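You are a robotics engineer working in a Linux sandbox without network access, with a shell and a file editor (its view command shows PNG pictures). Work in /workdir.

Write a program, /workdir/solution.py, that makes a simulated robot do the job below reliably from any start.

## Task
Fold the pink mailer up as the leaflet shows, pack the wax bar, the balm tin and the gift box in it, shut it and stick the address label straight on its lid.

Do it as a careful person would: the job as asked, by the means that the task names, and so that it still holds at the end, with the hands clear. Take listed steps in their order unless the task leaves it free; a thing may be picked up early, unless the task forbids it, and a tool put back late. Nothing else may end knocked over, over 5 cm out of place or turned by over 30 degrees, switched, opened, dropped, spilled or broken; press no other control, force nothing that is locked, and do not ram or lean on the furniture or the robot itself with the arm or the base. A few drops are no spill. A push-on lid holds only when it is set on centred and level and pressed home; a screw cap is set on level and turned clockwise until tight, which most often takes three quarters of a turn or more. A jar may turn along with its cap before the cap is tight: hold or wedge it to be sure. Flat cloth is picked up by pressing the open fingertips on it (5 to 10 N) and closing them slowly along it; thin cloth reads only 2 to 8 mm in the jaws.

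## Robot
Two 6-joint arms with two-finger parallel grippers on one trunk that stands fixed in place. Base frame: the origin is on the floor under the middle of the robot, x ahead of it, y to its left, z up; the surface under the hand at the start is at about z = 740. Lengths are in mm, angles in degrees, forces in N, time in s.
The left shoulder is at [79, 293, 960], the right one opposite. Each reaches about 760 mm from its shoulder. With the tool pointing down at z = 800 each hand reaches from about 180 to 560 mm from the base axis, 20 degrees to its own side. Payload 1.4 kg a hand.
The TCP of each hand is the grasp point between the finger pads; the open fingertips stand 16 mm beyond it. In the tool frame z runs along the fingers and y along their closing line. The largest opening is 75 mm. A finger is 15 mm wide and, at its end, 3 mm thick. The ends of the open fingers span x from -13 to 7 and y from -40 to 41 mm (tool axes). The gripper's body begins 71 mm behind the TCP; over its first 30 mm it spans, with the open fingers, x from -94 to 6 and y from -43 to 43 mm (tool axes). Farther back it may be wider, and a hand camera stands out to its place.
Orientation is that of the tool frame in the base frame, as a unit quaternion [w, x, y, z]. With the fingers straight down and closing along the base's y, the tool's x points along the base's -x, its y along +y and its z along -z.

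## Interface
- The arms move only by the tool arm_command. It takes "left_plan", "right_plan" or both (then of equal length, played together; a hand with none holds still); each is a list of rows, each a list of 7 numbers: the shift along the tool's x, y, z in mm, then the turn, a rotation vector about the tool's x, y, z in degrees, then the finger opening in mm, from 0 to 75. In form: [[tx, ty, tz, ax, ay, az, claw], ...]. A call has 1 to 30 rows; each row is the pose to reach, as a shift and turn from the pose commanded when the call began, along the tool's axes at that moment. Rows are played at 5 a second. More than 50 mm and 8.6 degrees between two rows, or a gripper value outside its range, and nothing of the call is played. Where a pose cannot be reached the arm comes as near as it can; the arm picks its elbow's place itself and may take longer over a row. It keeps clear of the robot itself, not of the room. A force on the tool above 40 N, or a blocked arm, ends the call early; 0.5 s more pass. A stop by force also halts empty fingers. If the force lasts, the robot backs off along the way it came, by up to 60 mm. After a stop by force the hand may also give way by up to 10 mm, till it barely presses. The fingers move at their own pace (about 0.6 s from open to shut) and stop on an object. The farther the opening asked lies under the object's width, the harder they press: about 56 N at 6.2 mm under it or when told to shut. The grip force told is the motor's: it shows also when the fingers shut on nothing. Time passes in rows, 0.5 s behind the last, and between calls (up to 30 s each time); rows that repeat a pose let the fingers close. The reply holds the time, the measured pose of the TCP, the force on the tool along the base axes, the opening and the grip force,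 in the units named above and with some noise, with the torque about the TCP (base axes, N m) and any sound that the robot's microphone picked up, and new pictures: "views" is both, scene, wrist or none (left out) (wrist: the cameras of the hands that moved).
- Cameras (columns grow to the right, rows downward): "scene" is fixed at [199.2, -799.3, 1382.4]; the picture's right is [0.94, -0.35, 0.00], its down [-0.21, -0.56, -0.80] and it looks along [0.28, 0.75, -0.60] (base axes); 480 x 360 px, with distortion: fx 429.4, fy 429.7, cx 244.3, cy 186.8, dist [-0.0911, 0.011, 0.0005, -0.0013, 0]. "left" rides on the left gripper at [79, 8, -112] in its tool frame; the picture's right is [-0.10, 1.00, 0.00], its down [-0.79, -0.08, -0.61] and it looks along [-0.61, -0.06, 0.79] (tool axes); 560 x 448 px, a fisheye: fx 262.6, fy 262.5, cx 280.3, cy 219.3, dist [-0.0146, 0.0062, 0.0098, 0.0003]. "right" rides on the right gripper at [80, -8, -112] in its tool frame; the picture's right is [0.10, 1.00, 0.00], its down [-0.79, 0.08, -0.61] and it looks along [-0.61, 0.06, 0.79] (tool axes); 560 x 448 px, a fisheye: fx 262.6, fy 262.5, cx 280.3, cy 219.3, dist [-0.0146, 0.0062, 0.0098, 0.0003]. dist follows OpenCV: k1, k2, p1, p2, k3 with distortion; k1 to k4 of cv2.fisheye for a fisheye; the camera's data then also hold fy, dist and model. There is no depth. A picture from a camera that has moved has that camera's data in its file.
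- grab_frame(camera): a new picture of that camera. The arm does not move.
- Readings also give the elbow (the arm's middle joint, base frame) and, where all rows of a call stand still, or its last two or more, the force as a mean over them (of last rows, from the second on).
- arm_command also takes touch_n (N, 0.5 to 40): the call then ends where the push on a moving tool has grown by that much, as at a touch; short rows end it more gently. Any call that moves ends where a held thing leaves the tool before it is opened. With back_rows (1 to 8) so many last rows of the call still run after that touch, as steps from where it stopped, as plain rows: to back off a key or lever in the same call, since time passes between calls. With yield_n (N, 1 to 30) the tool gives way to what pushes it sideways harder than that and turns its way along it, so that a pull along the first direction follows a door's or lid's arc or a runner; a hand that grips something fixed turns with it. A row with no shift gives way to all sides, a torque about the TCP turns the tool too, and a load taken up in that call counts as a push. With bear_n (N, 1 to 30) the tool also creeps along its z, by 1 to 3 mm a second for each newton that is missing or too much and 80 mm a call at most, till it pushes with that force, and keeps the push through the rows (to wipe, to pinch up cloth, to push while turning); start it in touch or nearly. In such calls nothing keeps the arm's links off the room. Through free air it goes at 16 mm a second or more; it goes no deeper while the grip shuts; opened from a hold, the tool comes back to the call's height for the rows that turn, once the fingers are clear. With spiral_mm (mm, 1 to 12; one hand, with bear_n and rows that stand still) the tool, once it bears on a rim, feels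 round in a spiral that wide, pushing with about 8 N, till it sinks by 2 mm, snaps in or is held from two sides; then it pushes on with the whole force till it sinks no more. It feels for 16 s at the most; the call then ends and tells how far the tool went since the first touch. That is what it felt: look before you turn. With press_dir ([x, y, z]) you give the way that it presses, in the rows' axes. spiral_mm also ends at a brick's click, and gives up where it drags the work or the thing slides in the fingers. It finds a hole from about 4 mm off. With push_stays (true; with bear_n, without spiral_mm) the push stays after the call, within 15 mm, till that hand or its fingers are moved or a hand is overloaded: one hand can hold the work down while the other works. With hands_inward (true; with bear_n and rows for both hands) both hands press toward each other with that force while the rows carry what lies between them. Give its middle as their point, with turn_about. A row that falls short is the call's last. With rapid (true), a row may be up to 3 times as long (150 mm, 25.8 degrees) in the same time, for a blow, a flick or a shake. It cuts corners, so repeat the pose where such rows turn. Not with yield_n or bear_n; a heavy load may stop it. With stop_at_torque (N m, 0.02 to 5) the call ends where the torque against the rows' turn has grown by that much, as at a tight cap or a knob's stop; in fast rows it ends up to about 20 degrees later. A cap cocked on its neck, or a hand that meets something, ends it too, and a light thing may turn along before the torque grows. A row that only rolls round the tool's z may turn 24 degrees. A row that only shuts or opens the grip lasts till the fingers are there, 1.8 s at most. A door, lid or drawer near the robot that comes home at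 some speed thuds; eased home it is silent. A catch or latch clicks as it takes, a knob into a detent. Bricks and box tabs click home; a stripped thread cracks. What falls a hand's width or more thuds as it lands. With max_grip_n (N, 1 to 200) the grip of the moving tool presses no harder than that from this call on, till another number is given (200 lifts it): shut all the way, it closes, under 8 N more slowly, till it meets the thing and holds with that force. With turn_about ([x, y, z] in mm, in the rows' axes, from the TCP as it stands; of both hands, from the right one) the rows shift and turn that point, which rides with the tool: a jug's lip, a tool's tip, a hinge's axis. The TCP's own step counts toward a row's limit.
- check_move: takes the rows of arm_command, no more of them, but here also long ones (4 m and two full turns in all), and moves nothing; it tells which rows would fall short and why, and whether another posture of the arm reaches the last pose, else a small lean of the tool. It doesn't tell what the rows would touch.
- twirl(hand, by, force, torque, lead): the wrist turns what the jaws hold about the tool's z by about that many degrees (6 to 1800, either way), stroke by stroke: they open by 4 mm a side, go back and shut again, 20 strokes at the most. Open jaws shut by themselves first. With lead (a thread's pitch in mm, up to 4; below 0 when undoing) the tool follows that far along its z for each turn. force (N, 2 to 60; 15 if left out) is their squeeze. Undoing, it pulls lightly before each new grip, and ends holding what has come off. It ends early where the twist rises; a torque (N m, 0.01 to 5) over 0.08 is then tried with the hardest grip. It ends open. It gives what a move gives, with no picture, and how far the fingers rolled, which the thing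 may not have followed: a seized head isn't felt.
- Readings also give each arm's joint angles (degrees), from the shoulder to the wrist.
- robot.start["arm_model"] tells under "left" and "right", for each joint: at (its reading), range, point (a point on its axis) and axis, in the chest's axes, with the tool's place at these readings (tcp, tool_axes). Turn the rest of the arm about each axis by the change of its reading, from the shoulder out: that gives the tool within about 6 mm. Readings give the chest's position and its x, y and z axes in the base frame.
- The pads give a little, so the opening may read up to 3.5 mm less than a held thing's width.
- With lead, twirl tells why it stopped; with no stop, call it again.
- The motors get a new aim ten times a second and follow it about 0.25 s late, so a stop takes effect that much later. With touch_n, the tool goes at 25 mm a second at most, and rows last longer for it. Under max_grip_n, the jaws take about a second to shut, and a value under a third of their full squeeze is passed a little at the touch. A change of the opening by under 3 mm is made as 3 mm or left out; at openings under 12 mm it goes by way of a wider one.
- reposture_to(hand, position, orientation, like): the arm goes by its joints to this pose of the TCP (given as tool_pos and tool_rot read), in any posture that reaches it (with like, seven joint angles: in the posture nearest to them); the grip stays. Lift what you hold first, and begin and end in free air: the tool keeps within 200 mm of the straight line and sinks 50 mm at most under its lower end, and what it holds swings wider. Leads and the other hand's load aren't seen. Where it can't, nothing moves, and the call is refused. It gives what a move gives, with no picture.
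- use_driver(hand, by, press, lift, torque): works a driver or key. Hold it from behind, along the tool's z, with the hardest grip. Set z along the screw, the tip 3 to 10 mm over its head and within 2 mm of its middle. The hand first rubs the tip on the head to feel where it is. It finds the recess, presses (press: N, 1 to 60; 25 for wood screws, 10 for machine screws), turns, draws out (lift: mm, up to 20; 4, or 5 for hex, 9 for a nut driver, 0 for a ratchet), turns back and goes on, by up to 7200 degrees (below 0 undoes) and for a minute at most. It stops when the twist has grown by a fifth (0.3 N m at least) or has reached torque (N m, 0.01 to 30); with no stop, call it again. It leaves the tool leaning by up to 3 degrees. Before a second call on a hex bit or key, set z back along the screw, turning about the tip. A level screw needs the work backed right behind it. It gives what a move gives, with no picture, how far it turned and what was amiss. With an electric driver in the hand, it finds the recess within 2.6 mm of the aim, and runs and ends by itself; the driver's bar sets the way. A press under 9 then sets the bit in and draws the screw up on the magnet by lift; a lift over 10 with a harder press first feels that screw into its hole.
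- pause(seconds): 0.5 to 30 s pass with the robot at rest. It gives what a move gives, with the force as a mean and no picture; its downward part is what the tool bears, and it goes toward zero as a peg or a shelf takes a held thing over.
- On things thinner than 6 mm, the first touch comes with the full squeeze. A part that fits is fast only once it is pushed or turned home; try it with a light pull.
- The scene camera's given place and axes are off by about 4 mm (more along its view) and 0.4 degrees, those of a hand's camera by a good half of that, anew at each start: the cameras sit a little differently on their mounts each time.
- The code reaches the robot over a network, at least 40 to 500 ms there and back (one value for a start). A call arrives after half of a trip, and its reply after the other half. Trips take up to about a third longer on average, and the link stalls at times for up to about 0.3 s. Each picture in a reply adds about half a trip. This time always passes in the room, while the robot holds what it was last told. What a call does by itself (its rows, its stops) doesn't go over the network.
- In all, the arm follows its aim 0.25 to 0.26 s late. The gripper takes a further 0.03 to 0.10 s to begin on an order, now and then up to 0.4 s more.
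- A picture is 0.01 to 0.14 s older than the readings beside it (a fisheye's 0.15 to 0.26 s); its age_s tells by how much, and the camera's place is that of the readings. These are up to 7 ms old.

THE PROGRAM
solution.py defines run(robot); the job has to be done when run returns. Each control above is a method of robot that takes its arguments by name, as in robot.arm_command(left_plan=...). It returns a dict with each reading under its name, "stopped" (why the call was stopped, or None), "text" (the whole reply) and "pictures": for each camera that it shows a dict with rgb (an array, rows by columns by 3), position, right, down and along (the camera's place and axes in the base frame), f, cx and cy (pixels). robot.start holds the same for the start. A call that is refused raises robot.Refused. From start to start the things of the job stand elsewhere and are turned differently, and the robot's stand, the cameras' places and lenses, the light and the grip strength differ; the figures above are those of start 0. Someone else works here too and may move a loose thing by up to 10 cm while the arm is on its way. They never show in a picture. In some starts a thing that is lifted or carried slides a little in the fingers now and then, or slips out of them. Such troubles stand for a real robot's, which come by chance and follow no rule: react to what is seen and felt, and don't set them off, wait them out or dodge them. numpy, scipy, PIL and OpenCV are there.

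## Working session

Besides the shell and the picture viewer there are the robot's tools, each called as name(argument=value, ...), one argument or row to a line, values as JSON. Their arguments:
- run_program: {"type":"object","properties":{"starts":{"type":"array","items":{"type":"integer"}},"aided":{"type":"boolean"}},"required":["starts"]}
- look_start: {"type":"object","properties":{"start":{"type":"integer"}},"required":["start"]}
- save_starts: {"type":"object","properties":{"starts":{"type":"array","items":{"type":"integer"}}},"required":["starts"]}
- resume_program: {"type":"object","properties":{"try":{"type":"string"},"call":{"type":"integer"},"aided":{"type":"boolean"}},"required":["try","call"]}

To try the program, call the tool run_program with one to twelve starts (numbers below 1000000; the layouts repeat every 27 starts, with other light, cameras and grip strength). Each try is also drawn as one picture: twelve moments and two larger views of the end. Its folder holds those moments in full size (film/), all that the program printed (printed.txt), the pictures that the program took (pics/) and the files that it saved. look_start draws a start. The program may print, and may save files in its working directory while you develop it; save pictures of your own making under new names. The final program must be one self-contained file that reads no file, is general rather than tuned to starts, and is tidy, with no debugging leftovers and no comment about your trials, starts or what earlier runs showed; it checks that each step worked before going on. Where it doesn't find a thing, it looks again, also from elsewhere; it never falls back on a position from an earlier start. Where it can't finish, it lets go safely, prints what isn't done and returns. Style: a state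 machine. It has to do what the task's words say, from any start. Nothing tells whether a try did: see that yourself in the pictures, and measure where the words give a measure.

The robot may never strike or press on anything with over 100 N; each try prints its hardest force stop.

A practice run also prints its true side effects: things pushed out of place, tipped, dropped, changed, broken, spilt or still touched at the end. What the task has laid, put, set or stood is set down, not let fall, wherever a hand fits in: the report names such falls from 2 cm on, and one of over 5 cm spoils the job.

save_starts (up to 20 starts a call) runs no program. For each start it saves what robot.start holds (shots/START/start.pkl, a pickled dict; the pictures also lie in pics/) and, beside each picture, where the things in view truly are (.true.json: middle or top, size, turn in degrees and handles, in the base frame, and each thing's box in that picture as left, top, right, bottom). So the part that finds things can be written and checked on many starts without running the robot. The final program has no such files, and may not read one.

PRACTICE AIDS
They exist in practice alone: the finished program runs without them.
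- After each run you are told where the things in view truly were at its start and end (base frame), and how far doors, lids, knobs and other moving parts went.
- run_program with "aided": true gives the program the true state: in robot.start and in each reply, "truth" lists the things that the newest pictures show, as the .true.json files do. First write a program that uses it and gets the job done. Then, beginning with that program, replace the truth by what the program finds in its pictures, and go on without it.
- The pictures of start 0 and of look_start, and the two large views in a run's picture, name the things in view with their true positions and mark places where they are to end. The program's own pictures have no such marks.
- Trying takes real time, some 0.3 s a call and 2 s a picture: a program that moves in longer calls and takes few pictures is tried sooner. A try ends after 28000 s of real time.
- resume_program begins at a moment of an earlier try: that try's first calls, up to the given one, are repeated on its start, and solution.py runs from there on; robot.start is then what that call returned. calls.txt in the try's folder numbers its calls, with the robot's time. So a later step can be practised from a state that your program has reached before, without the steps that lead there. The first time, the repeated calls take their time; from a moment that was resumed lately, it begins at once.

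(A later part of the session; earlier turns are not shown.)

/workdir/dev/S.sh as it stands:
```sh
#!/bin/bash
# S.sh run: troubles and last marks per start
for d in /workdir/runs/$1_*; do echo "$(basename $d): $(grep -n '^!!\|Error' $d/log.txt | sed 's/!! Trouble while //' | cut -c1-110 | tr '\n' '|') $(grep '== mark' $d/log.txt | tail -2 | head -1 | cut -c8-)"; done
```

run_program(
  starts=[133,103,154,116,150,138,20,21,23,24,26],
  aided=true,
)

```text
start 133: the program ran to its end; ended at 1423 s after 578 calls; force stops 0; side effects: none; picture: runs/125_start133/film.png
truly, at the start (base frame, mm): pink mailer middle [416.0, -2.0, 741.0], turned -96.0 degrees; wax bar middle [455.0, 336.0, 753.0], turned -116.0 degrees; pink mailer inside top [420.0, -3.0, 743.0], turned -96.0 degrees; balm tin middle [374.0, 371.0, 753.0], turned -105.0 degrees; gift box middle [536.0, 301.0, 753.0], turned -109.0 degrees; address label middle [476.0, -334.0, 815.0], turned -92.0 degrees; label feeder middle [514.0, -335.0, 777.0], turned -92.0 degrees; pink mailer right inner wall middle [394.0, -198.0, 741.0], turned to 0.0 degrees (shut 90.0, open 0.0); order tray middle [455.0, 336.0, 744.0], turned -113.0 degrees; pink mailer right wall top middle [398.0, -163.0, 741.0], turned to 0.0 degrees (shut 90.0, open 0.0); pink mailer right outer wall middle [402.0, -127.0, 741.0], turned to -0.0 degrees (shut 90.0, open 0.0); pink mailer right front ear middle [316.0, -106.0, 741.0], turned to -0.0 degrees (shut 90.0, open 0.0); orange t-shirt middle [611.0, -519.0, 770.0], its own corners (two of the hem, then the upper outer ends) [[623.0, -551.0, 749.0], [629.0, -525.0, 741.0], [698.0, -461.0, 741.0], [512.0, -546.0, 742.0]], the middle of its top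 edge [595.0, -476.0, 742.0], 22% lying open; pink mailer right back ear middle [490.0, -126.0, 741.0], turned to 0.0 degrees (shut 90.0, open 0.0)
truly, at the end (base frame, mm): address label middle [487.0, -265.0, 791.0], turned 167.0 degrees; pink mailer left wall top middle [424.0, 61.0, 806.0], turned to 90.7 degrees (shut 90.0, open 0.0); pink mailer left lid wing middle [425.0, 53.0, 780.0], turned to 89.1 degrees (shut 90.0, open 0.0); pink mailer left outer wall middle [423.0, 64.0, 774.0], turned to 89.6 degrees (shut 90.0, open 0.0); pink mailer left front ear middle [392.0, 59.0, 773.0], turned to 89.5 degrees (shut 90.0, open 0.0); pink mailer left inner wall middle [424.0, 57.0, 774.0], turned to 88.7 degrees (shut 90.0, open 0.0); pink mailer right wall top middle [435.0, -119.0, 807.0], turned to 89.6 degrees (shut 90.0, open 0.0); pink mailer right outer wall middle [435.0, -123.0, 774.0], turned to 89.6 degrees (shut 90.0, open 0.0); pink mailer right lid wing middle [436.0, -111.0, 780.0], turned to 89.1 degrees (shut 90.0, open 0.0); pink mailer right inner wall middle [435.0, -116.0, 775.0], turned to 89.7 degrees (shut 90.0, open 0.0); pink mailer lid middle [430.0, -29.0, 804.0], turned to 91.3 degrees (shut 90.0, open 0.0); label feeder middle [514.0, -335.0, 777.0], turned -92.0 degrees; pink mailer front wall middle [373.0, -33.0, 774.0], turned to 89.3 degrees (shut 90.0, open 0.0); pink mailer tuck flap middle [376.0, -33.0, 773.0], turned to 88.3 degrees (shut 90.0, open 0.0); pink mailer back wall middle [485.0, -26.0, 774.0], turned to 91.1 degrees (shut 90.0, open 0.0); order tray middle [455.0, 336.0, 744.0], turned -113.0 degrees
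truly, parts that move: pink mailer right inner wall turns from 90 (shut) to 0 (open) degrees: 0 at the start, 0 to 110.5 on the way, 89.7 at the end; pink mailer right wall top turns from 90 (shut) to 0 (open) degrees: 0 at the start, 0 to 98 on the way, 89.6 at the end; pink mailer right outer wall turns from 90 (shut) to 0 (open) degrees: -0 at the start, -0 to 95.5 on the way, 89.6 at the end; pink mailer right front ear turns from 90 (shut) to 0 (open) degrees: -0 at the start, -24 to 142.2 on the way, 89.5 at the end; pink mailer right back ear turns from 90 (shut) to 0 (open) degrees: 0 at the start, 0 to 144.2 on the way, 89.5 at the end; pink mailer front wall turns from 90 (shut) to 0 (open) degrees: 0 at the start, 0 to 145.2 on the way, 89.3 at the end; pink mailer back wall turns from 90 (shut) to 0 (open) degrees: -0 at the start, -0 to 91.2 on the way, 91.1 at the end; pink mailer right lid wing turns from 90 (shut) to 0 (open) degrees: 0 at the start, -2.1 to 150.7 on the way, 89.1 at the end

start 103: the program ran to its end; ended at 95 s after 51 calls; force stops 0; side effects: none; picture: runs/125_start103/film.png
truly, at the start (base frame, mm): pink mailer middle [362.0, -144.0, 741.0], turned -53.0 degrees; wax bar middle [478.0, 206.0, 753.0], turned -105.0 degrees; pink mailer inside top [365.0, -142.0, 743.0], turned -53.0 degrees; balm tin middle [392.0, 224.0, 753.0], turned -94.0 degrees; gift box middle [564.0, 188.0, 753.0], turned -98.0 degrees; address label middle [474.0, -445.0, 815.0], turned -118.0 degrees; pink mailer right front ear middle [362.0, -289.0, 741.0], turned to -0.0 degrees (shut 90.0, open 0.0); pink mailer front wall middle [291.0, -198.0, 741.0], turned to 0.0 degrees (shut 90.0, open 0.0); pink mailer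 right outer wall middle [438.0, -244.0, 741.0], turned to -0.0 degrees (shut 90.0, open 0.0); pink mailer right wall top middle [460.0, -273.0, 741.0], turned to 0.0 degrees (shut 90.0, open 0.0); pink mailer right inner wall middle [481.0, -301.0, 741.0], turned to 0.0 degrees (shut 90.0, open 0.0); pink mailer right back ear middle [501.0, -182.0, 741.0], turned to 0.0 degrees (shut 90.0, open 0.0); pink mailer back wall middle [433.0, -90.0, 741.0], turned to -0.0 degrees (shut 90.0, open 0.0); pink mailer left front ear middle [222.0, -106.0, 741.0], turned to -0.0 degrees (shut 90.0, open 0.0); pink mailer left outer wall middle [285.0, -44.0, 741.0], turned to -0.0 degrees (shut 90.0, open 0.0); pink mailer left inner wall middle [242.0, 13.0, 741.0], turned to 0.0 degrees (shut 90.0, open 0.0)
truly, at the end (base frame, mm): pink mailer middle [362.0, -144.0, 741.0], turned -53.0 degrees; wax bar middle [478.0, 206.0, 753.0], turned -105.0 degrees; pink mailer inside top [365.0, -142.0, 743.0], turned -53.0 degrees; balm tin middle [392.0, 224.0, 753.0], turned -94.0 degrees; gift box middle [564.0, 188.0, 753.0], turned -98.0 degrees; address label middle [474.0, -445.0, 815.0], turned -118.0 degrees; pink mailer left wall top middle [264.0, -15.0, 741.0], turned to -0.0 degrees (shut 90.0, open 0.0); pink mailer left outer wall middle [285.0, -44.0, 741.0], turned to -0.0 degrees (shut 90.0, open 0.0); pink mailer left inner wall middle [242.0, 13.0, 741.0], turned to 0.0 degrees (shut 90.0, open 0.0); pink mailer left front ear middle [222.0, -106.0, 741.0], turned to -0.0 degrees (shut 90.0, open 0.0); label feeder middle [508.0, -462.0, 777.0], turned -118.0 degrees; pink mailer left back ear middle [362.0, 1.0, 741.0], turned to 0.0 degrees (shut 90.0,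 open 0.0); pink mailer front wall middle [291.0, -198.0, 741.0], turned to 0.0 degrees (shut 90.0, open 0.0); pink mailer back wall middle [433.0, -90.0, 741.0], turned to -0.0 degrees (shut 90.0, open 0.0); pink mailer left lid wing middle [438.0, 47.0, 741.0], turned to 0.0 degrees (shut 90.0, open 0.0); pink mailer right front ear middle [362.0, -289.0, 741.0], turned to -0.0 degrees (shut 90.0, open 0.0)
truly, parts that move: pink mailer right front ear turns from 90 (shut) to 0 (open) degrees: -0 at the start, -0 to -0 on the way, -0 at the end; pink mailer front wall turns from 90 (shut) to 0 (open) degrees: 0 at the start, 0 to 0 on the way, 0 at the end; pink mailer right outer wall turns from 90 (shut) to 0 (open) degrees: -0 at the start, -0 to -0 on the way, -0 at the end; pink mailer right wall top turns from 90 (shut) to 0 (open) degrees: 0 at the start, 0 to 0 on the way, 0 at the end; pink mailer right inner wall turns from 90 (shut) to 0 (open) degrees: 0 at the start, 0 to 0 on the way, 0 at the end; pink mailer right back ear turns from 90 (shut) to 0 (open) degrees: 0 at the start, 0 to 0 on the way, 0 at the end; pink mailer back wall turns from 90 (shut) to 0 (open) degrees: -0 at the start, -0 to -0 on the way, -0 at the end; pink mailer left front ear turns from 90 (shut) to 0 (open) degrees: -0 at the start, -0 to -0 on the way, -0 at the end

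start 154: the program ran to its end; ended at 1299 s after 609 calls; force stops 1, the hardest at 40 N; side effects: none; picture: runs/125_start154/film.png
truly, at the start (base frame, mm): pink mailer middle [387.0, 24.0, 741.0], turned -104.0 degrees; wax bar middle [463.0, 353.0, 753.0], turned -96.0 degrees; pink mailer inside top [391.0, 23.0, 743.0], turned -104.0 degrees; balm tin middle [376.0, 357.0, 753.0], turned -85.0 degrees; gift box middle [551.0, 349.0, 753.0], turned -89.0 degrees; address label middle [465.0, -332.0, 815.0], turned -106.0 degrees; pink mailer right outer wall middle [357.0, -98.0, 741.0], turned to -0.0 degrees (shut 90.0, open 0.0); pink mailer right front ear middle [274.0, -67.0, 741.0], turned to -0.0 degrees (shut 90.0, open 0.0); pink mailer right wall top middle [348.0, -133.0, 741.0], turned to 0.0 degrees (shut 90.0, open 0.0); pink mailer right inner wall middle [340.0, -168.0, 741.0], turned to 0.0 degrees (shut 90.0, open 0.0); pink mailer right back ear middle [445.0, -108.0, 741.0], turned to 0.0 degrees (shut 90.0, open 0.0); pink mailer front wall middle [300.0, 45.0, 741.0], turned to 0.0 degrees (shut 90.0, open 0.0); pink mailer back wall middle [473.0, 3.0, 741.0], turned to -0.0 degrees (shut 90.0, open 0.0); pink mailer right lid wing middle [533.0, -121.0, 741.0], turned to 0.0 degrees (shut 90.0, open 0.0); pink mailer left front ear middle [329.0, 156.0, 741.0], turned to -0.0 degrees (shut 90.0, open 0.0); pink mailer lid middle [558.0, -18.0, 741.0], turned to -0.0 degrees (shut 90.0, open 0.0)
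truly, at the end (base frame, mm): address label middle [430.0, -36.0, 806.0], turned -89.0 degrees; pink mailer left wall top middle [423.0, 79.0, 806.0], turned to 90.8 degrees (shut 90.0, open 0.0); pink mailer right wall top middle [428.0, -102.0, 807.0], turned to 89.6 degrees (shut 90.0, open 0.0); pink mailer left lid wing middle [424.0, 71.0, 780.0], turned to 89.1 degrees (shut 90.0, open 0.0); pink mailer left outer wall middle [423.0, 82.0, 774.0], turned to 89.6 degrees (shut 90.0, open 0.0); pink mailer right lid wing middle [429.0, -94.0, 780.0], turned to 89.1 degrees (shut 90.0, open 0.0); pink mailer right outer wall middle [428.0, -105.0, 774.0], turned to 89.6 degrees (shut 90.0, open 0.0); pink mailer left inner wall middle [423.0, 75.0, 774.0], turned to 88.6 degrees (shut 90.0, open 0.0); pink mailer right inner wall middle [428.0, -98.0, 775.0], turned to 89.8 degrees (shut 90.0, open 0.0); pink mailer lid middle [426.0, -12.0, 804.0], turned to 91.4 degrees (shut 90.0, open 0.0); pink mailer front wall middle [368.0, -13.0, 774.0], turned to 89.3 degrees (shut 90.0, open 0.0); label feeder middle [502.0, -343.0, 777.0], turned -106.0 degrees; order tray middle [463.0, 353.0, 744.0], turned -93.0 degrees; orange t-shirt middle [611.0, -519.0, 770.0], its own corners (two of the hem, then the upper outer ends) [[623.0, -551.0, 749.0], [629.0, -525.0, 741.0], [698.0, -461.0, 741.0], [512.0, -546.0, 742.0]], the middle of its top edge [595.0, -476.0, 742.0], 22% lying open
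truly, parts that move: pink mailer right outer wall turns from 90 (shut) to 0 (open) degrees: -0 at the start, -0 to 95.2 on the way, 89.6 at the end; pink mailer right front ear turns from 90 (shut) to 0 (open) degrees: -0 at the start, -23.3 to 138.3 on the way, 89.5 at the end; pink mailer right wall top turns from 90 (shut) to 0 (open) degrees: 0 at the start, 0 to 98.5 on the way, 89.6 at the end; pink mailer right inner wall turns from 90 (shut) to 0 (open) degrees: 0 at the start, 0 to 109.9 on the way, 89.8 at the end; pink mailer right back ear turns from 90 (shut) to 0 (open) degrees: 0 at the start, 0 to 144.3 on the way, 89.5 at the end; pink mailer front wall turns from 90 (shut) to 0 (open) degrees: 0 at the start, 0 to 145 on the way, 89.3 at the end; pink mailer back wall turns from 90 (shut) to 0 (open) degrees: -0 at the start, -0 to 91.2 on the way, 91.1 at the end; pink mailer right lid wing turns from 90 (shut) to 0 (open) degrees: 0 at the start, -0.6 to 151 on the way, 89.1 at the end

start 116: the program ran to its end; ended at 1377 s after 516 calls; force stops 1, the hardest at 45 N; side effects: none; picture: runs/125_start116/film.png
truly, at the start (base frame, mm): pink mailer middle [363.0, 31.0, 741.0], turned -66.0 degrees; wax bar middle [401.0, 344.0, 753.0], turned -106.0 degrees; pink mailer inside top [366.0, 33.0, 743.0], turned -66.0 degrees; balm tin middle [315.0, 364.0, 753.0], turned -95.0 degrees; gift box middle [486.0, 325.0, 753.0], turned -99.0 degrees; address label middle [377.0, -346.0, 815.0], turned -80.0 degrees; pink mailer front wall middle [282.0, -5.0, 741.0], turned to 0.0 degrees (shut 90.0, open 0.0); order tray middle [401.0, 344.0, 744.0], turned -103.0 degrees; pink mailer left inner wall middle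 [281.0, 211.0, 741.0], turned to 0.0 degrees (shut 90.0, open 0.0); pink mailer left front ear middle [235.0, 100.0, 741.0], turned to -0.0 degrees (shut 90.0, open 0.0); pink mailer left wall top middle [296.0, 179.0, 741.0], turned to 0.0 degrees (shut 90.0, open 0.0); pink mailer right front ear middle [331.0, -110.0, 741.0], turned to -0.0 degrees (shut 90.0, open 0.0); pink mailer left back ear middle [395.0, 172.0, 741.0], turned to 0.0 degrees (shut 90.0, open 0.0); pink mailer left outer wall middle [310.0, 146.0, 741.0], turned to -0.0 degrees (shut 90.0, open 0.0); pink mailer left lid wing middle [479.0, 201.0, 741.0], turned to 0.0 degrees (shut 90.0, open 0.0); pink mailer right outer wall middle [415.0, -83.0, 741.0], turned to -0.0 degrees (shut 90.0, open 0.0)
truly, at the end (base frame, mm): address label middle [437.0, -36.0, 806.0], turned -72.0 degrees; pink mailer left wall top middle [402.0, 72.0, 807.0], turned to 89.0 degrees (shut 90.0, open 0.0); pink mailer right wall top middle [452.0, -102.0, 806.0], turned to 90.5 degrees (shut 90.0, open 0.0); pink mailer left lid wing middle [406.0, 65.0, 780.0], turned to 89.1 degrees (shut 90.0, open 0.0); pink mailer right lid wing middle [451.0, -94.0, 780.0], turned to 89.1 degrees (shut 90.0, open 0.0); pink mailer left outer wall middle [401.0, 75.0, 774.0], turned to 89.6 degrees (shut 90.0, open 0.0); pink mailer right outer wall middle [453.0, -105.0, 774.0], turned to 89.6 degrees (shut 90.0, open 0.0); pink mailer left inner wall middle [403.0, 68.0, 775.0], turned to 90.4 degrees (shut 90.0, open 0.0); pink mailer right inner wall middle [451.0, -98.0, 774.0], turned to 88.9 degrees (shut 90.0, open 0.0); pink mailer lid middle [427.0, -15.0, 804.0], turned to 91.3 degrees (shut 90.0, open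 0.0); label feeder middle [415.0, -339.0, 777.0], turned -80.0 degrees; pink mailer front wall middle [372.0, -30.0, 774.0], turned to 89.3 degrees (shut 90.0, open 0.0); order tray middle [401.0, 344.0, 744.0], turned -103.0 degrees; orange t-shirt middle [561.0, -519.0, 770.0], its own corners (two of the hem, then the upper outer ends) [[573.0, -551.0, 749.0], [579.0, -525.0, 741.0], [648.0, -461.0, 741.0], [462.0, -546.0, 742.0]], the middle of its top edge [545.0, -476.0, 742.0], 22% lying open; mailer leaflet middle [777.0, 19.0, 873.0], turned -102.0 degrees; black project board middle [495.0, 205.0, 519.0], turned -90.0 degrees
truly, parts that move: pink mailer front wall turns from 90 (shut) to 0 (open) degrees: 0 at the start, 0 to 150.4 on the way, 89.3 at the end; pink mailer left inner wall turns from 90 (shut) to 0 (open) degrees: 0 at the start, 0 to 108.6 on the way, 90.4 at the end; pink mailer left front ear turns from 90 (shut) to 0 (open) degrees: -0 at the start, -41.1 to 134.1 on the way, 89.5 at the end; pink mailer left wall top turns from 90 (shut) to 0 (open) degrees: 0 at the start, 0 to 98.1 on the way, 89 at the end; pink mailer right front ear turns from 90 (shut) to 0 (open) degrees: -0 at the start, -41.1 to 142.4 on the way, 89.5 at the end; pink mailer left back ear turns from 90 (shut) to 0 (open) degrees: 0 at the start, 0 to 143 on the way, 89.5 at the end; pink mailer left outer wall turns from 90 (shut) to 0 (open) degrees: -0 at the start, -0 to 95.5 on the way, 89.6 at the end; pink mailer left lid wing turns from 90 (shut) to 0 (open) degrees: 0 at the start, -2.1 to 148.7 on the way, 89.1 at the end

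start 150: the program ran to its end; ended at 1289 s after 514 calls; force stops 0; side effects: none; picture: runs/125_start150/film.png
truly, at the start (base frame, mm): pink mailer middle [399.0, -10.0, 741.0], turned -103.0 degrees; wax bar middle [441.0, 358.0, 753.0], turned -76.0 degrees; pink mailer inside top [403.0, -10.0, 743.0], turned -103.0 degrees; balm tin middle [357.0, 331.0, 753.0], turned -65.0 degrees; gift box middle [525.0, 384.0, 753.0], turned -69.0 degrees; address label middle [439.0, -307.0, 815.0], turned -110.0 degrees; pink mailer front wall middle [313.0, 10.0, 741.0], turned to 0.0 degrees (shut 90.0, open 0.0); pink mailer right front ear middle [288.0, -102.0, 741.0], turned to -0.0 degrees (shut 90.0, open 0.0); pink mailer left front ear middle [339.0, 122.0, 741.0], turned to -0.0 degrees (shut 90.0, open 0.0); pink mailer left inner wall middle [443.0, 183.0, 741.0], turned to 0.0 degrees (shut 90.0, open 0.0); pink mailer left wall top middle [435.0, 148.0, 741.0], turned to 0.0 degrees (shut 90.0, open 0.0); pink mailer right outer wall middle [371.0, -132.0, 741.0], turned to -0.0 degrees (shut 90.0, open 0.0); order tray middle [441.0, 358.0, 744.0], turned -73.0 degrees; pink mailer left outer wall middle [427.0, 113.0, 741.0], turned to -0.0 degrees (shut 90.0, open 0.0); pink mailer right wall top middle [363.0, -167.0, 741.0], turned to 0.0 degrees (shut 90.0, open 0.0); pink mailer right inner wall middle [356.0, -202.0, 741.0], turned to 0.0 degrees (shut 90.0, open 0.0)
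truly, at the end (base frame, mm): address label middle [433.0, -43.0, 806.0], turned -91.0 degrees; pink mailer right wall top middle [424.0, -108.0, 806.0], turned to 91.8 degrees (shut 90.0, open 0.0); pink mailer left wall top middle [426.0, 73.0, 806.0], turned to 90.6 degrees (shut 90.0, open 0.0); pink mailer right lid wing middle [425.0, -100.0, 780.0], turned to 89.1 degrees (shut 90.0, open 0.0); pink mailer right outer wall middle [424.0, -111.0, 774.0], turned to 89.6 degrees (shut 90.0, open 0.0); pink mailer left lid wing middle [427.0, 65.0, 780.0], turned to 89.1 degrees (shut 90.0, open 0.0); pink mailer left outer wall middle [426.0, 76.0, 774.0], turned to 89.6 degrees (shut 90.0, open 0.0); pink mailer right inner wall middle [424.0, -104.0, 774.0], turned to 87.5 degrees (shut 90.0, open 0.0); pink mailer left inner wall middle [426.0, 69.0, 774.0], turned to 88.8 degrees (shut 90.0, open 0.0); pink mailer lid middle [425.0, -18.0, 804.0], turned to 91.3 degrees (shut 90.0, open 0.0); label feeder middle [475.0, -320.0, 777.0], turned -110.0 degrees; pink mailer front wall middle [368.0, -17.0, 774.0], turned to 89.3 degrees (shut 90.0, open 0.0); order tray middle [441.0, 358.0, 744.0], turned -73.0 degrees; orange t-shirt middle [611.0, -519.0, 770.0], its own corners (two of the hem, then the upper outer ends) [[623.0, -551.0, 749.0], [630.0, -525.0, 741.0], [698.0, -461.0, 741.0], [512.0, -546.0, 742.0]], the middle of its top edge [595.0, -475.0, 742.0], 22% lying open
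truly, parts that move: pink mailer front wall turns from 90 (shut) to 0 (open) degrees: 0 at the start, 0 to 147.1 on the way, 89.3 at the end; pink mailer right front ear turns from 90 (shut) to 0 (open) degrees: -0 at the start, -27.9 to 142 on the way, 89.5 at the end; pink mailer left front ear turns from 90 (shut) to 0 (open) degrees: -0 at the start, -27.9 to 121.8 on the way, 89.5 at the end; pink mailer left inner wall turns from 90 (shut) to 0 (open) degrees: 0 at the start, 0 to 109.5 on the way, 88.8 at the end; pink mailer left wall top turns from 90 (shut) to 0 (open) degrees: 0 at the start, 0 to 92.8 on the way, 90.6 at the end; pink mailer right outer wall turns from 90 (shut) to 0 (open) degrees: -0 at the start, -0 to 95.8 on the way, 89.6 at the end; pink mailer left outer wall turns from 90 (shut) to 0 (open) degrees: -0 at the start, -0 to 95.3 on the way, 89.6 at the end; pink mailer right wall top turns from 90 (shut) to 0 (open) degrees: 0 at the start, 0 to 98.3 on the way, 91.8 at the end

start 138: the program ran to its end; ended at 1381 s after 525 calls; force stops 0; side effects: none; picture: runs/125_start138/film.png
truly, at the start (base frame, mm): pink mailer middle [412.0, -94.0, 741.0], turned -110.0 degrees; wax bar middle [451.0, 249.0, 753.0], turned -87.0 degrees; pink mailer inside top [416.0, -95.0, 743.0], turned -110.0 degrees; balm tin middle [363.0, 240.0, 753.0], turned -76.0 degrees; gift box middle [538.0, 258.0, 753.0], turned -80.0 degrees; address label middle [419.0, -426.0, 815.0], turned -83.0 degrees; pink mailer front wall middle [328.0, -64.0, 741.0], turned to 0.0 degrees (shut 90.0, open 0.0); pink mailer right front ear middle [290.0, -172.0, 741.0], turned to -0.0 degrees (shut 90.0, open 0.0); pink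 mailer right outer wall middle [369.0, -212.0, 741.0], turned to -0.0 degrees (shut 90.0, open 0.0); pink mailer right wall top middle [357.0, -246.0, 741.0], turned to 0.0 degrees (shut 90.0, open 0.0); pink mailer left front ear middle [368.0, 44.0, 741.0], turned to -0.0 degrees (shut 90.0, open 0.0); pink mailer right inner wall middle [345.0, -279.0, 741.0], turned to 0.0 degrees (shut 90.0, open 0.0); pink mailer back wall middle [496.0, -124.0, 741.0], turned to -0.0 degrees (shut 90.0, open 0.0); pink mailer right back ear middle [455.0, -231.0, 741.0], turned to 0.0 degrees (shut 90.0, open 0.0); pink mailer left outer wall middle [454.0, 25.0, 741.0], turned to -0.0 degrees (shut 90.0, open 0.0); pink mailer left wall top middle [467.0, 59.0, 741.0], turned to 0.0 degrees (shut 90.0, open 0.0)
truly, at the end (base frame, mm): address label middle [429.0, -30.0, 806.0], turned -73.0 degrees; pink mailer right wall top middle [442.0, -99.0, 806.0], turned to 90.8 degrees (shut 90.0, open 0.0); pink mailer left wall top middle [394.0, 75.0, 807.0], turned to 88.8 degrees (shut 90.0, open 0.0); pink mailer right lid wing middle [441.0, -91.0, 780.0], turned to 89.1 degrees (shut 90.0, open 0.0); pink mailer right outer wall middle [443.0, -102.0, 774.0], turned to 89.6 degrees (shut 90.0, open 0.0); pink mailer left lid wing middle [398.0, 68.0, 780.0], turned to 89.1 degrees (shut 90.0, open 0.0); pink mailer left outer wall middle [393.0, 78.0, 774.0], turned to 89.6 degrees (shut 90.0, open 0.0); pink mailer right inner wall middle [441.0, -95.0, 774.0], turned to 88.6 degrees (shut 90.0, open 0.0); pink mailer left inner wall middle [395.0, 72.0, 775.0], turned to 90.6 degrees (shut 90.0, open 0.0); pink mailer lid middle [418.0, -12.0, 804.0], turned to 91.3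 degrees (shut 90.0, open 0.0); pink mailer front wall middle [363.0, -27.0, 774.0], turned to 89.3 degrees (shut 90.0, open 0.0); order tray middle [451.0, 249.0, 744.0], turned -84.0 degrees; label feeder middle [457.0, -422.0, 777.0], turned -83.0 degrees; mailer leaflet middle [836.0, -114.0, 873.0], turned -86.0 degrees
truly, parts that move: pink mailer front wall turns from 90 (shut) to 0 (open) degrees: 0 at the start, 0 to 146.4 on the way, 89.3 at the end; pink mailer right front ear turns from 90 (shut) to 0 (open) degrees: -0 at the start, -27.3 to 140.4 on the way, 89.5 at the end; pink mailer right outer wall turns from 90 (shut) to 0 (open) degrees: -0 at the start, -0 to 95.4 on the way, 89.6 at the end; pink mailer right wall top turns from 90 (shut) to 0 (open) degrees: 0 at the start, 0 to 98.5 on the way, 90.8 at the end; pink mailer left front ear turns from 90 (shut) to 0 (open) degrees: -0 at the start, -27.3 to 123.5 on the way, 89.5 at the end; pink mailer right inner wall turns from 90 (shut) to 0 (open) degrees: 0 at the start, 0 to 108.8 on the way, 88.6 at the end; pink mailer back wall turns from 90 (shut) to 0 (open) degrees: -0 at the start, -0.1 to 91.2 on the way, 91.1 at the end; pink mailer right back ear turns from 90 (shut) to 0 (open) degrees: 0 at the start, 0 to 141.6 on the way, 89.5 at the end

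start 20: the program ran to its end; ended at 1138 s after 491 calls; force stops 0; side effects: none; picture: runs/125_start20/film.png
truly, at the start (base frame, mm): pink mailer middle [387.0, 71.0, 741.0], turned -92.0 degrees; wax bar middle [432.0, 408.0, 753.0], turned -81.0 degrees; pink mailer inside top [391.0, 71.0, 743.0], turned -92.0 degrees; balm tin middle [346.0, 390.0, 753.0], turned -70.0 degrees; gift box middle [518.0, 426.0, 753.0], turned -74.0 degrees; address label middle [430.0, -255.0, 815.0], turned -113.0 degrees; label feeder middle [466.0, -270.0, 777.0], turned -113.0 degrees; pink mailer left front ear middle [303.0, 189.0, 741.0], turned to -0.0 degrees (shut 90.0, open 0.0); pink mailer left inner wall middle [393.0, 268.0, 741.0], turned to 0.0 degrees (shut 90.0, open 0.0); pink mailer left wall top middle [392.0, 233.0, 741.0], turned to 0.0 degrees (shut 90.0, open 0.0); pink mailer left outer wall middle [391.0, 197.0, 741.0], turned to -0.0 degrees (shut 90.0, open 0.0); order tray middle [432.0, 408.0, 744.0], turned -78.0 degrees; pink mailer right inner wall middle [380.0, -126.0, 741.0], turned to 0.0 degrees (shut 90.0, open 0.0); pink mailer front wall middle [298.0, 74.0, 741.0], turned to 0.0 degrees (shut 90.0, open 0.0); pink mailer left back ear middle [478.0, 183.0, 741.0], turned to 0.0 degrees (shut 90.0, open 0.0); pink mailer right wall top middle [381.0, -91.0, 741.0], turned to 0.0 degrees (shut 90.0, open 0.0)
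truly, at the end (base frame, mm): address label middle [432.0, 2.0, 806.0], turned -91.0 degrees; pink mailer right wall top middle [425.0, -63.0, 806.0], turned to 90.6 degrees (shut 90.0, open 0.0); pink mailer left wall top middle [427.0, 118.0, 807.0], turned to 90.2 degrees (shut 90.0, open 0.0); pink mailer right lid wing middle [426.0, -55.0, 780.0], turned to 89.1 degrees (shut 90.0, open 0.0); pink mailer left lid wing middle [428.0, 110.0, 780.0], turned to 89.1 degrees (shut 90.0, open 0.0); pink mailer right outer wall middle [424.0, -66.0, 774.0], turned to 89.6 degrees (shut 90.0, open 0.0); pink mailer left outer wall middle [427.0, 121.0, 774.0], turned to 89.6 degrees (shut 90.0, open 0.0); pink mailer right inner wall middle [425.0, -59.0, 774.0], turned to 88.8 degrees (shut 90.0, open 0.0); pink mailer left inner wall middle [427.0, 114.0, 775.0], turned to 89.1 degrees (shut 90.0, open 0.0); pink mailer lid middle [426.0, 27.0, 804.0], turned to 91.3 degrees (shut 90.0, open 0.0); label feeder middle [466.0, -269.0, 777.0], turned -113.0 degrees; pink mailer front wall middle [369.0, 28.0, 774.0], turned to 89.3 degrees (shut 90.0, open 0.0); order tray middle [432.0, 408.0, 744.0], turned -78.0 degrees; orange t-shirt middle [611.0, -469.0, 770.0], its own corners (two of the hem, then the upper outer ends) [[623.0, -501.0, 749.0], [629.0, -475.0, 741.0], [698.0, -411.0, 741.0], [512.0, -496.0, 742.0]], the middle of its top edge [595.0, -426.0, 742.0], 22% lying open
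truly, parts that move: pink mailer left front ear turns from 90 (shut) to 0 (open) degrees: -0 at the start, -27.8 to 123.9 on the way, 89.5 at the end; pink mailer left inner wall turns from 90 (shut) to 0 (open) degrees: 0 at the start, 0 to 108.8 on the way, 89.1 at the end; pink mailer left wall top turns from 90 (shut) to 0 (open) degrees: 0 at the start, 0 to 93 on the way, 90.2 at the end; pink mailer left outer wall turns from 90 (shut) to 0 (open) degrees: -0 at the start, -0 to 95 on the way, 89.6 at the end; pink mailer right inner wall turns from 90 (shut) to 0 (open) degrees: 0 at the start, 0 to 106.9 on the way, 88.8 at the end; pink mailer front wall turns from 90 (shut) to 0 (open) degrees: 0 at the start, 0 to 146.6 on the way, 89.3 at the end; pink mailer left back ear turns from 90 (shut) to 0 (open) degrees: 0 at the start, 0 to 142.6 on the way, 89.5 at the end; pink mailer right wall top turns from 90 (shut) to 0 (open) degrees: 0 at the start, 0 to 98.3 on the way, 90.6 at the end

start 21: the program ran to its end; ended at 379 s after 183 calls; force stops 0; side effects: order tray was pushed out of place; order box front is still touched; picture: runs/125_start21/film.png
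truly, at the start (base frame, mm): pink mailer middle [406.0, -129.0, 741.0], turned -68.0 degrees; wax bar middle [484.0, 183.0, 753.0], turned -118.0 degrees; pink mailer inside top [410.0, -127.0, 743.0], turned -68.0 degrees; balm tin middle [405.0, 221.0, 753.0], turned -107.0 degrees; gift box middle [563.0, 145.0, 753.0], turned -111.0 degrees; address label middle [448.0, -442.0, 815.0], turned -113.0 degrees; pink mailer front wall middle [324.0, -162.0, 741.0], turned to 0.0 degrees (shut 90.0, open 0.0); pink mailer left front ear middle [281.0, -56.0, 741.0], turned to -0.0 degrees (shut 90.0, open 0.0); pink mailer left outer wall middle [358.0, -12.0, 741.0], turned to -0.0 degrees (shut 90.0, open 0.0); pink mailer left wall top middle [344.0, 21.0, 741.0], turned to 0.0 degrees (shut 90.0, open 0.0); pink mailer right front ear middle [369.0, -268.0, 741.0], turned to -0.0 degrees (shut 90.0, open 0.0); pink mailer left inner wall middle [331.0, 54.0, 741.0], turned to 0.0 degrees (shut 90.0, open 0.0); pink mailer back wall middle [488.0, -95.0, 741.0], turned to -0.0 degrees (shut 90.0, open 0.0); pink mailer left back ear middle [443.0, 11.0, 741.0], turned to 0.0 degrees (shut 90.0, open 0.0); pink mailer right outer wall middle [454.0, -245.0, 741.0], turned to -0.0 degrees (shut 90.0, open 0.0); pink mailer right wall top middle [468.0, -278.0, 741.0], turned to 0.0 degrees (shut 90.0, open 0.0)
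truly, at the end (base frame, mm): pink mailer middle [449.0, -44.0, 795.0], turned -80.0 degrees; wax bar middle [512.0, 250.0, 753.0], turned -132.0 degrees; pink mailer inside top [453.0, -44.0, 796.0], turned -80.0 degrees; balm tin middle [443.0, 304.0, 753.0], turned -120.0 degrees; gift box middle [581.0, 194.0, 753.0], turned -126.0 degrees; address label middle [448.0, -442.0, 815.0], turned -113.0 degrees; pink mailer left outer wall middle [427.0, 80.0, 795.0], turned to 0.2 degrees (shut 90.0, open 0.0); pink mailer front wall middle [368.0, -58.0, 827.0], turned to 20.0 degrees (shut 90.0, open 0.0); pink mailer left back ear middle [513.0, 83.0, 775.0], turned to 0.4 degrees (shut 90.0, open 0.0); pink mailer right front ear middle [389.0, -171.0, 827.0], turned to 0.0 degrees (shut 90.0, open 0.0); pink mailer left wall top middle [421.0, 115.0, 795.0], turned to 0.1 degrees (shut 90.0, open 0.0); pink mailer back wall middle [534.0, -30.0, 775.0], turned to 2.4 degrees (shut 90.0, open 0.0); pink mailer left front ear middle [350.0, 55.0, 827.0], turned to 0.0 degrees (shut 90.0, open 0.0); pink mailer left inner wall middle [415.0, 150.0, 796.0], turned to -0.0 degrees (shut 90.0, open 0.0); pink mailer right outer wall middle [470.0, -169.0, 795.0], turned to -0.1 degrees (shut 90.0, open 0.0); pink mailer left lid wing middle [601.0, 89.0, 759.0], turned to -0.1 degrees (shut 90.0, open 0.0)
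truly, parts that move: pink mailer front wall turns from 90 (shut) to 0 (open) degrees: 0 at the start, 0 to 38.8 on the way, 20 at the end; pink mailer left front ear turns from 90 (shut) to 0 (open) degrees: -0 at the start, -0 to -0 on the way, 0 at the end; pink mailer left outer wall turns from 90 (shut) to 0 (open) degrees: -0 at the start, -0 to 0.4 on the way, 0.2 at the end; pink mailer left wall top turns from 90 (shut) to 0 (open) degrees: 0 at the start, -0.1 to 0.2 on the way, 0.1 at the end; pink mailer right front ear turns from 90 (shut) to 0 (open) degrees: -0 at the start, -0 to -0 on the way, 0 at the end; pink mailer left inner wall turns from 90 (shut) to 0 (open) degrees: 0 at the start, 0 to 0.1 on the way, -0 at the end; pink mailer back wall turns from 90 (shut) to 0 (open) degrees: -0 at the start, -0 to 7.5 on the way, 2.4 at the end; pink mailer left back ear turns from 90 (shut) to 0 (open) degrees: 0 at the start, 0 to 0.4 on the way, 0.4 at the end

start 23: the program ran to its end; ended at 1295 s after 524 calls; force stops 0; side effects: none; picture: runs/125_start23/film.png
truly, at the start (base frame, mm): pink mailer middle [310.0, -15.0, 741.0], turned -98.0 degrees; wax bar middle [410.0, 358.0, 753.0], turned -94.0 degrees; pink mailer inside top [314.0, -16.0, 743.0], turned -98.0 degrees; balm tin middle [322.0, 361.0, 753.0], turned -83.0 degrees; gift box middle [498.0, 356.0, 753.0], turned -87.0 degrees; address label middle [398.0, -315.0, 815.0], turned -100.0 degrees; pink mailer right outer wall middle [291.0, -140.0, 741.0], turned to -0.0 degrees (shut 90.0, open 0.0); pink mailer front wall middle [222.0, -2.0, 741.0], turned to 0.0 degrees (shut 90.0, open 0.0); pink mailer right front ear middle [206.0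, -116.0, 741.0], turned to -0.0 degrees (shut 90.0, open 0.0); pink mailer right wall top middle [286.0, -176.0, 741.0], turned to 0.0 degrees (shut 90.0, open 0.0); pink mailer back wall middle [398.0, -28.0, 741.0], turned to -0.0 degrees (shut 90.0, open 0.0); pink mailer right back ear middle [380.0, -142.0, 741.0], turned to 0.0 degrees (shut 90.0, open 0.0); pink mailer right inner wall middle [281.0, -210.0, 741.0], turned to 0.0 degrees (shut 90.0, open 0.0); pink mailer left front ear middle [240.0, 111.0, 741.0], turned to -0.0 degrees (shut 90.0, open 0.0); pink mailer left outer wall middle [328.0, 109.0, 741.0], turned to -0.0 degrees (shut 90.0, open 0.0); pink mailer left back ear middle [413.0, 86.0, 741.0], turned to 0.0 degrees (shut 90.0, open 0.0)
truly, at the end (base frame, mm): address label middle [419.0, -41.0, 806.0], turned -91.0 degrees; pink mailer right wall top middle [415.0, -108.0, 807.0], turned to 90.0 degrees (shut 90.0, open 0.0); pink mailer left wall top middle [416.0, 73.0, 807.0], turned to 89.1 degrees (shut 90.0, open 0.0); pink mailer right lid wing middle [416.0, -100.0, 780.0], turned to 89.3 degrees (shut 90.0, open 0.0); pink mailer right outer wall middle [415.0, -111.0, 774.0], turned to 89.6 degrees (shut 90.0, open 0.0); pink mailer left lid wing middle [417.0, 65.0, 780.0], turned to 89.2 degrees (shut 90.0, open 0.0); pink mailer left outer wall middle [416.0, 76.0, 774.0], turned to 89.6 degrees (shut 90.0, open 0.0); pink mailer right inner wall middle [415.0, -104.0, 775.0], turned to 89.3 degrees (shut 90.0, open 0.0); pink mailer left inner wall middle [416.0, 69.0, 775.0], turned to 90.3 degrees (shut 90.0, open 0.0); pink mailer lid middle [416.0, -18.0, 804.0], turned to 91.3 degrees (shut 90.0, open 0.0);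 label feeder middle [436.0, -321.0, 777.0], turned -100.0 degrees; pink mailer front wall middle [359.0, -17.0, 774.0], turned to 89.3 degrees (shut 90.0, open 0.0); order tray middle [410.0, 358.0, 744.0], turned -91.0 degrees; orange t-shirt middle [561.0, -519.0, 770.0], its own corners (two of the hem, then the upper outer ends) [[573.0, -551.0, 749.0], [580.0, -525.0, 741.0], [648.0, -461.0, 741.0], [462.0, -546.0, 742.0]], the middle of its top edge [545.0, -475.0, 742.0], 22% lying open; mailer leaflet middle [797.0, 21.0, 873.0], turned -94.0 degrees
truly, parts that move: pink mailer right outer wall turns from 90 (shut) to 0 (open) degrees: -0 at the start, -0.1 to 95.3 on the way, 89.6 at the end; pink mailer front wall turns from 90 (shut) to 0 (open) degrees: 0 at the start, 0 to 145.9 on the way, 89.3 at the end; pink mailer right front ear turns from 90 (shut) to 0 (open) degrees: -0 at the start, -26 to 141.8 on the way, 89.5 at the end; pink mailer right wall top turns from 90 (shut) to 0 (open) degrees: 0 at the start, 0 to 98.2 on the way, 90 at the end; pink mailer back wall turns from 90 (shut) to 0 (open) degrees: -0 at the start, -0.1 to 91.2 on the way, 91.1 at the end; pink mailer right back ear turns from 90 (shut) to 0 (open) degrees: 0 at the start, 0 to 142.1 on the way, 89.5 at the end; pink mailer right inner wall turns from 90 (shut) to 0 (open) degrees: 0 at the start, 0 to 110.1 on the way, 89.3 at the end; pink mailer left front ear turns from 90 (shut) to 0 (open) degrees: -0 at the start, -26 to 129.2 on the way, 89.5 at the end

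start 24: the program ran to its end; ended at 313 s after 131 calls; force stops 0; side effects: none; picture: runs/125_start24/film.png
truly, at the start (base frame, mm): pink mailer middle [388.0, -10.0, 741.0], turned -97.0 degrees; wax bar middle [473.0, 311.0, 753.0], turned -97.0 degrees; pink mailer inside top [392.0, -11.0, 743.0], turned -97.0 degrees; balm tin middle [386.0, 317.0, 753.0], turned -86.0 degrees; gift box middle [561.0, 306.0, 753.0], turned -90.0 degrees; address label middle [449.0, -345.0, 815.0], turned -88.0 degrees; pink mailer left inner wall middle [411.0, 185.0, 741.0], turned to 0.0 degrees (shut 90.0, open 0.0); label feeder middle [487.0, -344.0, 777.0], turned -88.0 degrees; pink mailer left front ear middle [314.0, 114.0, 741.0], turned to -0.0 degrees (shut 90.0, open 0.0); pink mailer left wall top middle [407.0, 150.0, 741.0], turned to 0.0 degrees (shut 90.0, open 0.0); pink mailer left outer wall middle [403.0, 115.0, 741.0], turned to -0.0 degrees (shut 90.0, open 0.0); order tray middle [473.0, 311.0, 744.0], turned -94.0 degrees; pink mailer left back ear middle [488.0, 94.0, 741.0], turned to 0.0 degrees (shut 90.0, open 0.0); orange t-shirt middle [611.0, -569.0, 770.0], its own corners (two of the hem, then the upper outer ends) [[623.0, -601.0, 749.0], [630.0, -575.0, 741.0], [698.0, -511.0, 741.0], [512.0, -596.0, 742.0]], the middle of its top edge [595.0, -525.0, 742.0], 22% lying open; pink mailer front wall middle [300.0, 0.0, 741.0], turned to 0.0 degrees (shut 90.0, open 0.0); pink mailer right inner wall middle [365.0, -206.0, 741.0], turned to 0.0 degrees (shut 90.0, open 0.0)
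truly, at the end (base frame, mm): pink mailer middle [401.0, -11.0, 741.0], turned -89.0 degrees; wax bar middle [473.0, 311.0, 753.0], turned -97.0 degrees; pink mailer inside top [405.0, -11.0, 743.0], turned -89.0 degrees; balm tin middle [386.0, 317.0, 753.0], turned -86.0 degrees; gift box middle [561.0, 306.0, 753.0], turned -90.0 degrees; address label middle [449.0, -345.0, 815.0], turned -88.0 degrees; pink mailer left back ear middle [487.0, 105.0, 742.0], turned to 0.1 degrees (shut 90.0, open 0.0); pink mailer left outer wall middle [399.0, 115.0, 742.0], turned to 0.0 degrees (shut 90.0, open 0.0); pink mailer back wall middle [490.0, -10.0, 741.0], turned to -0.0 degrees (shut 90.0, open 0.0); pink mailer left wall top middle [399.0, 151.0, 742.0], turned to -0.0 degrees (shut 90.0, open 0.0); pink mailer left front ear middle [332.0, 100.0, 772.0], turned to -26.5 degrees (shut 90.0, open 0.0); pink mailer front wall middle [344.0, -12.0, 774.0], turned to 89.2 degrees (shut 90.0, open 0.0); pink mailer left lid wing middle [576.0, 97.0, 742.0], turned to 0.0 degrees (shut 90.0, open 0.0); pink mailer left inner wall middle [399.0, 186.0, 742.0], turned to 0.0 degrees (shut 90.0, open 0.0); pink mailer right front ear middle [334.0, -125.0, 772.0], turned to -26.5 degrees (shut 90.0, open 0.0); pink mailer lid middle [578.0, -9.0, 741.0], turned to -0.0 degrees (shut 90.0, open 0.0)
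truly, parts that move: pink mailer left inner wall turns from 90 (shut) to 0 (open) degrees: 0 at the start, 0 to 0 on the way, 0 at the end; pink mailer left front ear turns from 90 (shut) to 0 (open) degrees: -0 at the start, -56.2 to -0 on the way, -26.5 at the end; pink mailer left wall top turns from 90 (shut) to 0 (open) degrees: 0 at the start, 0 to 0 on the way, -0 at the end; pink mailer left outer wall turns from 90 (shut) to 0 (open) degrees: -0 at the start, -0 to 0.1 on the way, 0 at the end; pink mailer left back ear turns from 90 (shut) to 0 (open) degrees: 0 at the start, 0 to 0.1 on the way, 0.1 at the end; pink mailer front wall turns from 90 (shut) to 0 (open) degrees: 0 at the start, 0 to 154.5 on the way, 89.2 at the end; pink mailer right inner wall turns from 90 (shut) to 0 (open) degrees: 0 at the start, 0 to 0 on the way, 0 at the end; pink mailer right front ear turns from 90 (shut) to 0 (open) degrees: -0 at the start, -56.2 to -0 on the way, -26.5 at the end

start 26: the program ran to its end; ended at 1240 s after 501 calls; force stops 1, the hardest at 40 N; side effects: none; picture: runs/125_start26/film.png
truly, at the start (base frame, mm): pink mailer middle [318.0, -86.0, 741.0], turned -78.0 degrees; wax bar middle [428.0, 274.0, 753.0], turned -109.0 degrees; pink mailer inside top [322.0, -85.0, 743.0], turned -78.0 degrees; balm tin middle [343.0, 298.0, 753.0], turned -98.0 degrees; gift box middle [513.0, 249.0, 753.0], turned -102.0 degrees; address label middle [425.0, -404.0, 815.0], turned -107.0 degrees; pink mailer front wall middle [232.0, -104.0, 741.0], turned to 0.0 degrees (shut 90.0, open 0.0); pink mailer right outer wall middle [344.0, -209.0, 741.0], turned to -0.0 degrees (shut 90.0, open 0.0); pink mailer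 right front ear middle [256.0, -217.0, 741.0], turned to -0.0 degrees (shut 90.0, open 0.0); pink mailer back wall middle [406.0, -68.0, 741.0], turned to -0.0 degrees (shut 90.0, open 0.0); pink mailer right wall top middle [352.0, -244.0, 741.0], turned to 0.0 degrees (shut 90.0, open 0.0); pink mailer right back ear middle [428.0, -181.0, 741.0], turned to 0.0 degrees (shut 90.0, open 0.0); pink mailer right inner wall middle [359.0, -279.0, 741.0], turned to 0.0 degrees (shut 90.0, open 0.0); pink mailer left outer wall middle [293.0, 37.0, 741.0], turned to -0.0 degrees (shut 90.0, open 0.0); pink mailer left front ear middle [209.0, 8.0, 741.0], turned to -0.0 degrees (shut 90.0, open 0.0); pink mailer left back ear middle [381.0, 45.0, 741.0], turned to 0.0 degrees (shut 90.0, open 0.0)
truly, at the end (base frame, mm): address label middle [433.0, -32.0, 806.0], turned -95.0 degrees; pink mailer left wall top middle [433.0, 83.0, 807.0], turned to 87.9 degrees (shut 90.0, open 0.0); pink mailer right wall top middle [423.0, -97.0, 807.0], turned to 90.2 degrees (shut 90.0, open 0.0); pink mailer right lid wing middle [425.0, -89.0, 780.0], turned to 89.1 degrees (shut 90.0, open 0.0); pink mailer left lid wing middle [434.0, 75.0, 780.0], turned to 89.1 degrees (shut 90.0, open 0.0); pink mailer right outer wall middle [423.0, -100.0, 774.0], turned to 89.6 degrees (shut 90.0, open 0.0); pink mailer left outer wall middle [434.0, 87.0, 774.0], turned to 89.6 degrees (shut 90.0, open 0.0); pink mailer left inner wall middle [433.0, 79.0, 775.0], turned to 91.4 degrees (shut 90.0, open 0.0); pink mailer right inner wall middle [423.0, -93.0, 775.0], turned to 89.1 degrees (shut 90.0, open 0.0); pink mailer lid middle [429.0, -7.0, 804.0], turned to 91.3 degrees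 (shut 90.0, open 0.0); order tray middle [428.0, 274.0, 744.0], turned -106.0 degrees; pink mailer front wall middle [371.0, -4.0, 774.0], turned to 89.3 degrees (shut 90.0, open 0.0); label feeder middle [461.0, -415.0, 777.0], turned -107.0 degrees; mailer leaflet middle [776.0, -96.0, 873.0], turned -86.0 degrees
truly, parts that move: pink mailer front wall turns from 90 (shut) to 0 (open) degrees: 0 at the start, 0 to 147.2 on the way, 89.3 at the end; pink mailer right outer wall turns from 90 (shut) to 0 (open) degrees: -0 at the start, -0 to 95.7 on the way, 89.6 at the end; pink mailer right front ear turns from 90 (shut) to 0 (open) degrees: -0 at the start, -28 to 141.2 on the way, 89.5 at the end; pink mailer back wall turns from 90 (shut) to 0 (open) degrees: -0 at the start, -0.1 to 91.2 on the way, 91.1 at the end; pink mailer right wall top turns from 90 (shut) to 0 (open) degrees: 0 at the start, 0 to 98.8 on the way, 90.2 at the end; pink mailer right back ear turns from 90 (shut) to 0 (open) degrees: 0 at the start, 0 to 142.3 on the way, 89.5 at the end; pink mailer right inner wall turns from 90 (shut) to 0 (open) degrees: 0 at the start, 0 to 108.3 on the way, 89.1 at the end; pink mailer left outer wall turns from 90 (shut) to 0 (open) degrees: -0 at the start, -0 to 95.9 on the way, 89.6 at the end
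```

```bash
cd /workdir && dev/S.sh 122
```

```text
122_*:  grep: /workdir/runs/122_*/log.txt: No such file or directory
grep: /workdir/runs/122_*/log.txt: No such file or directory
```

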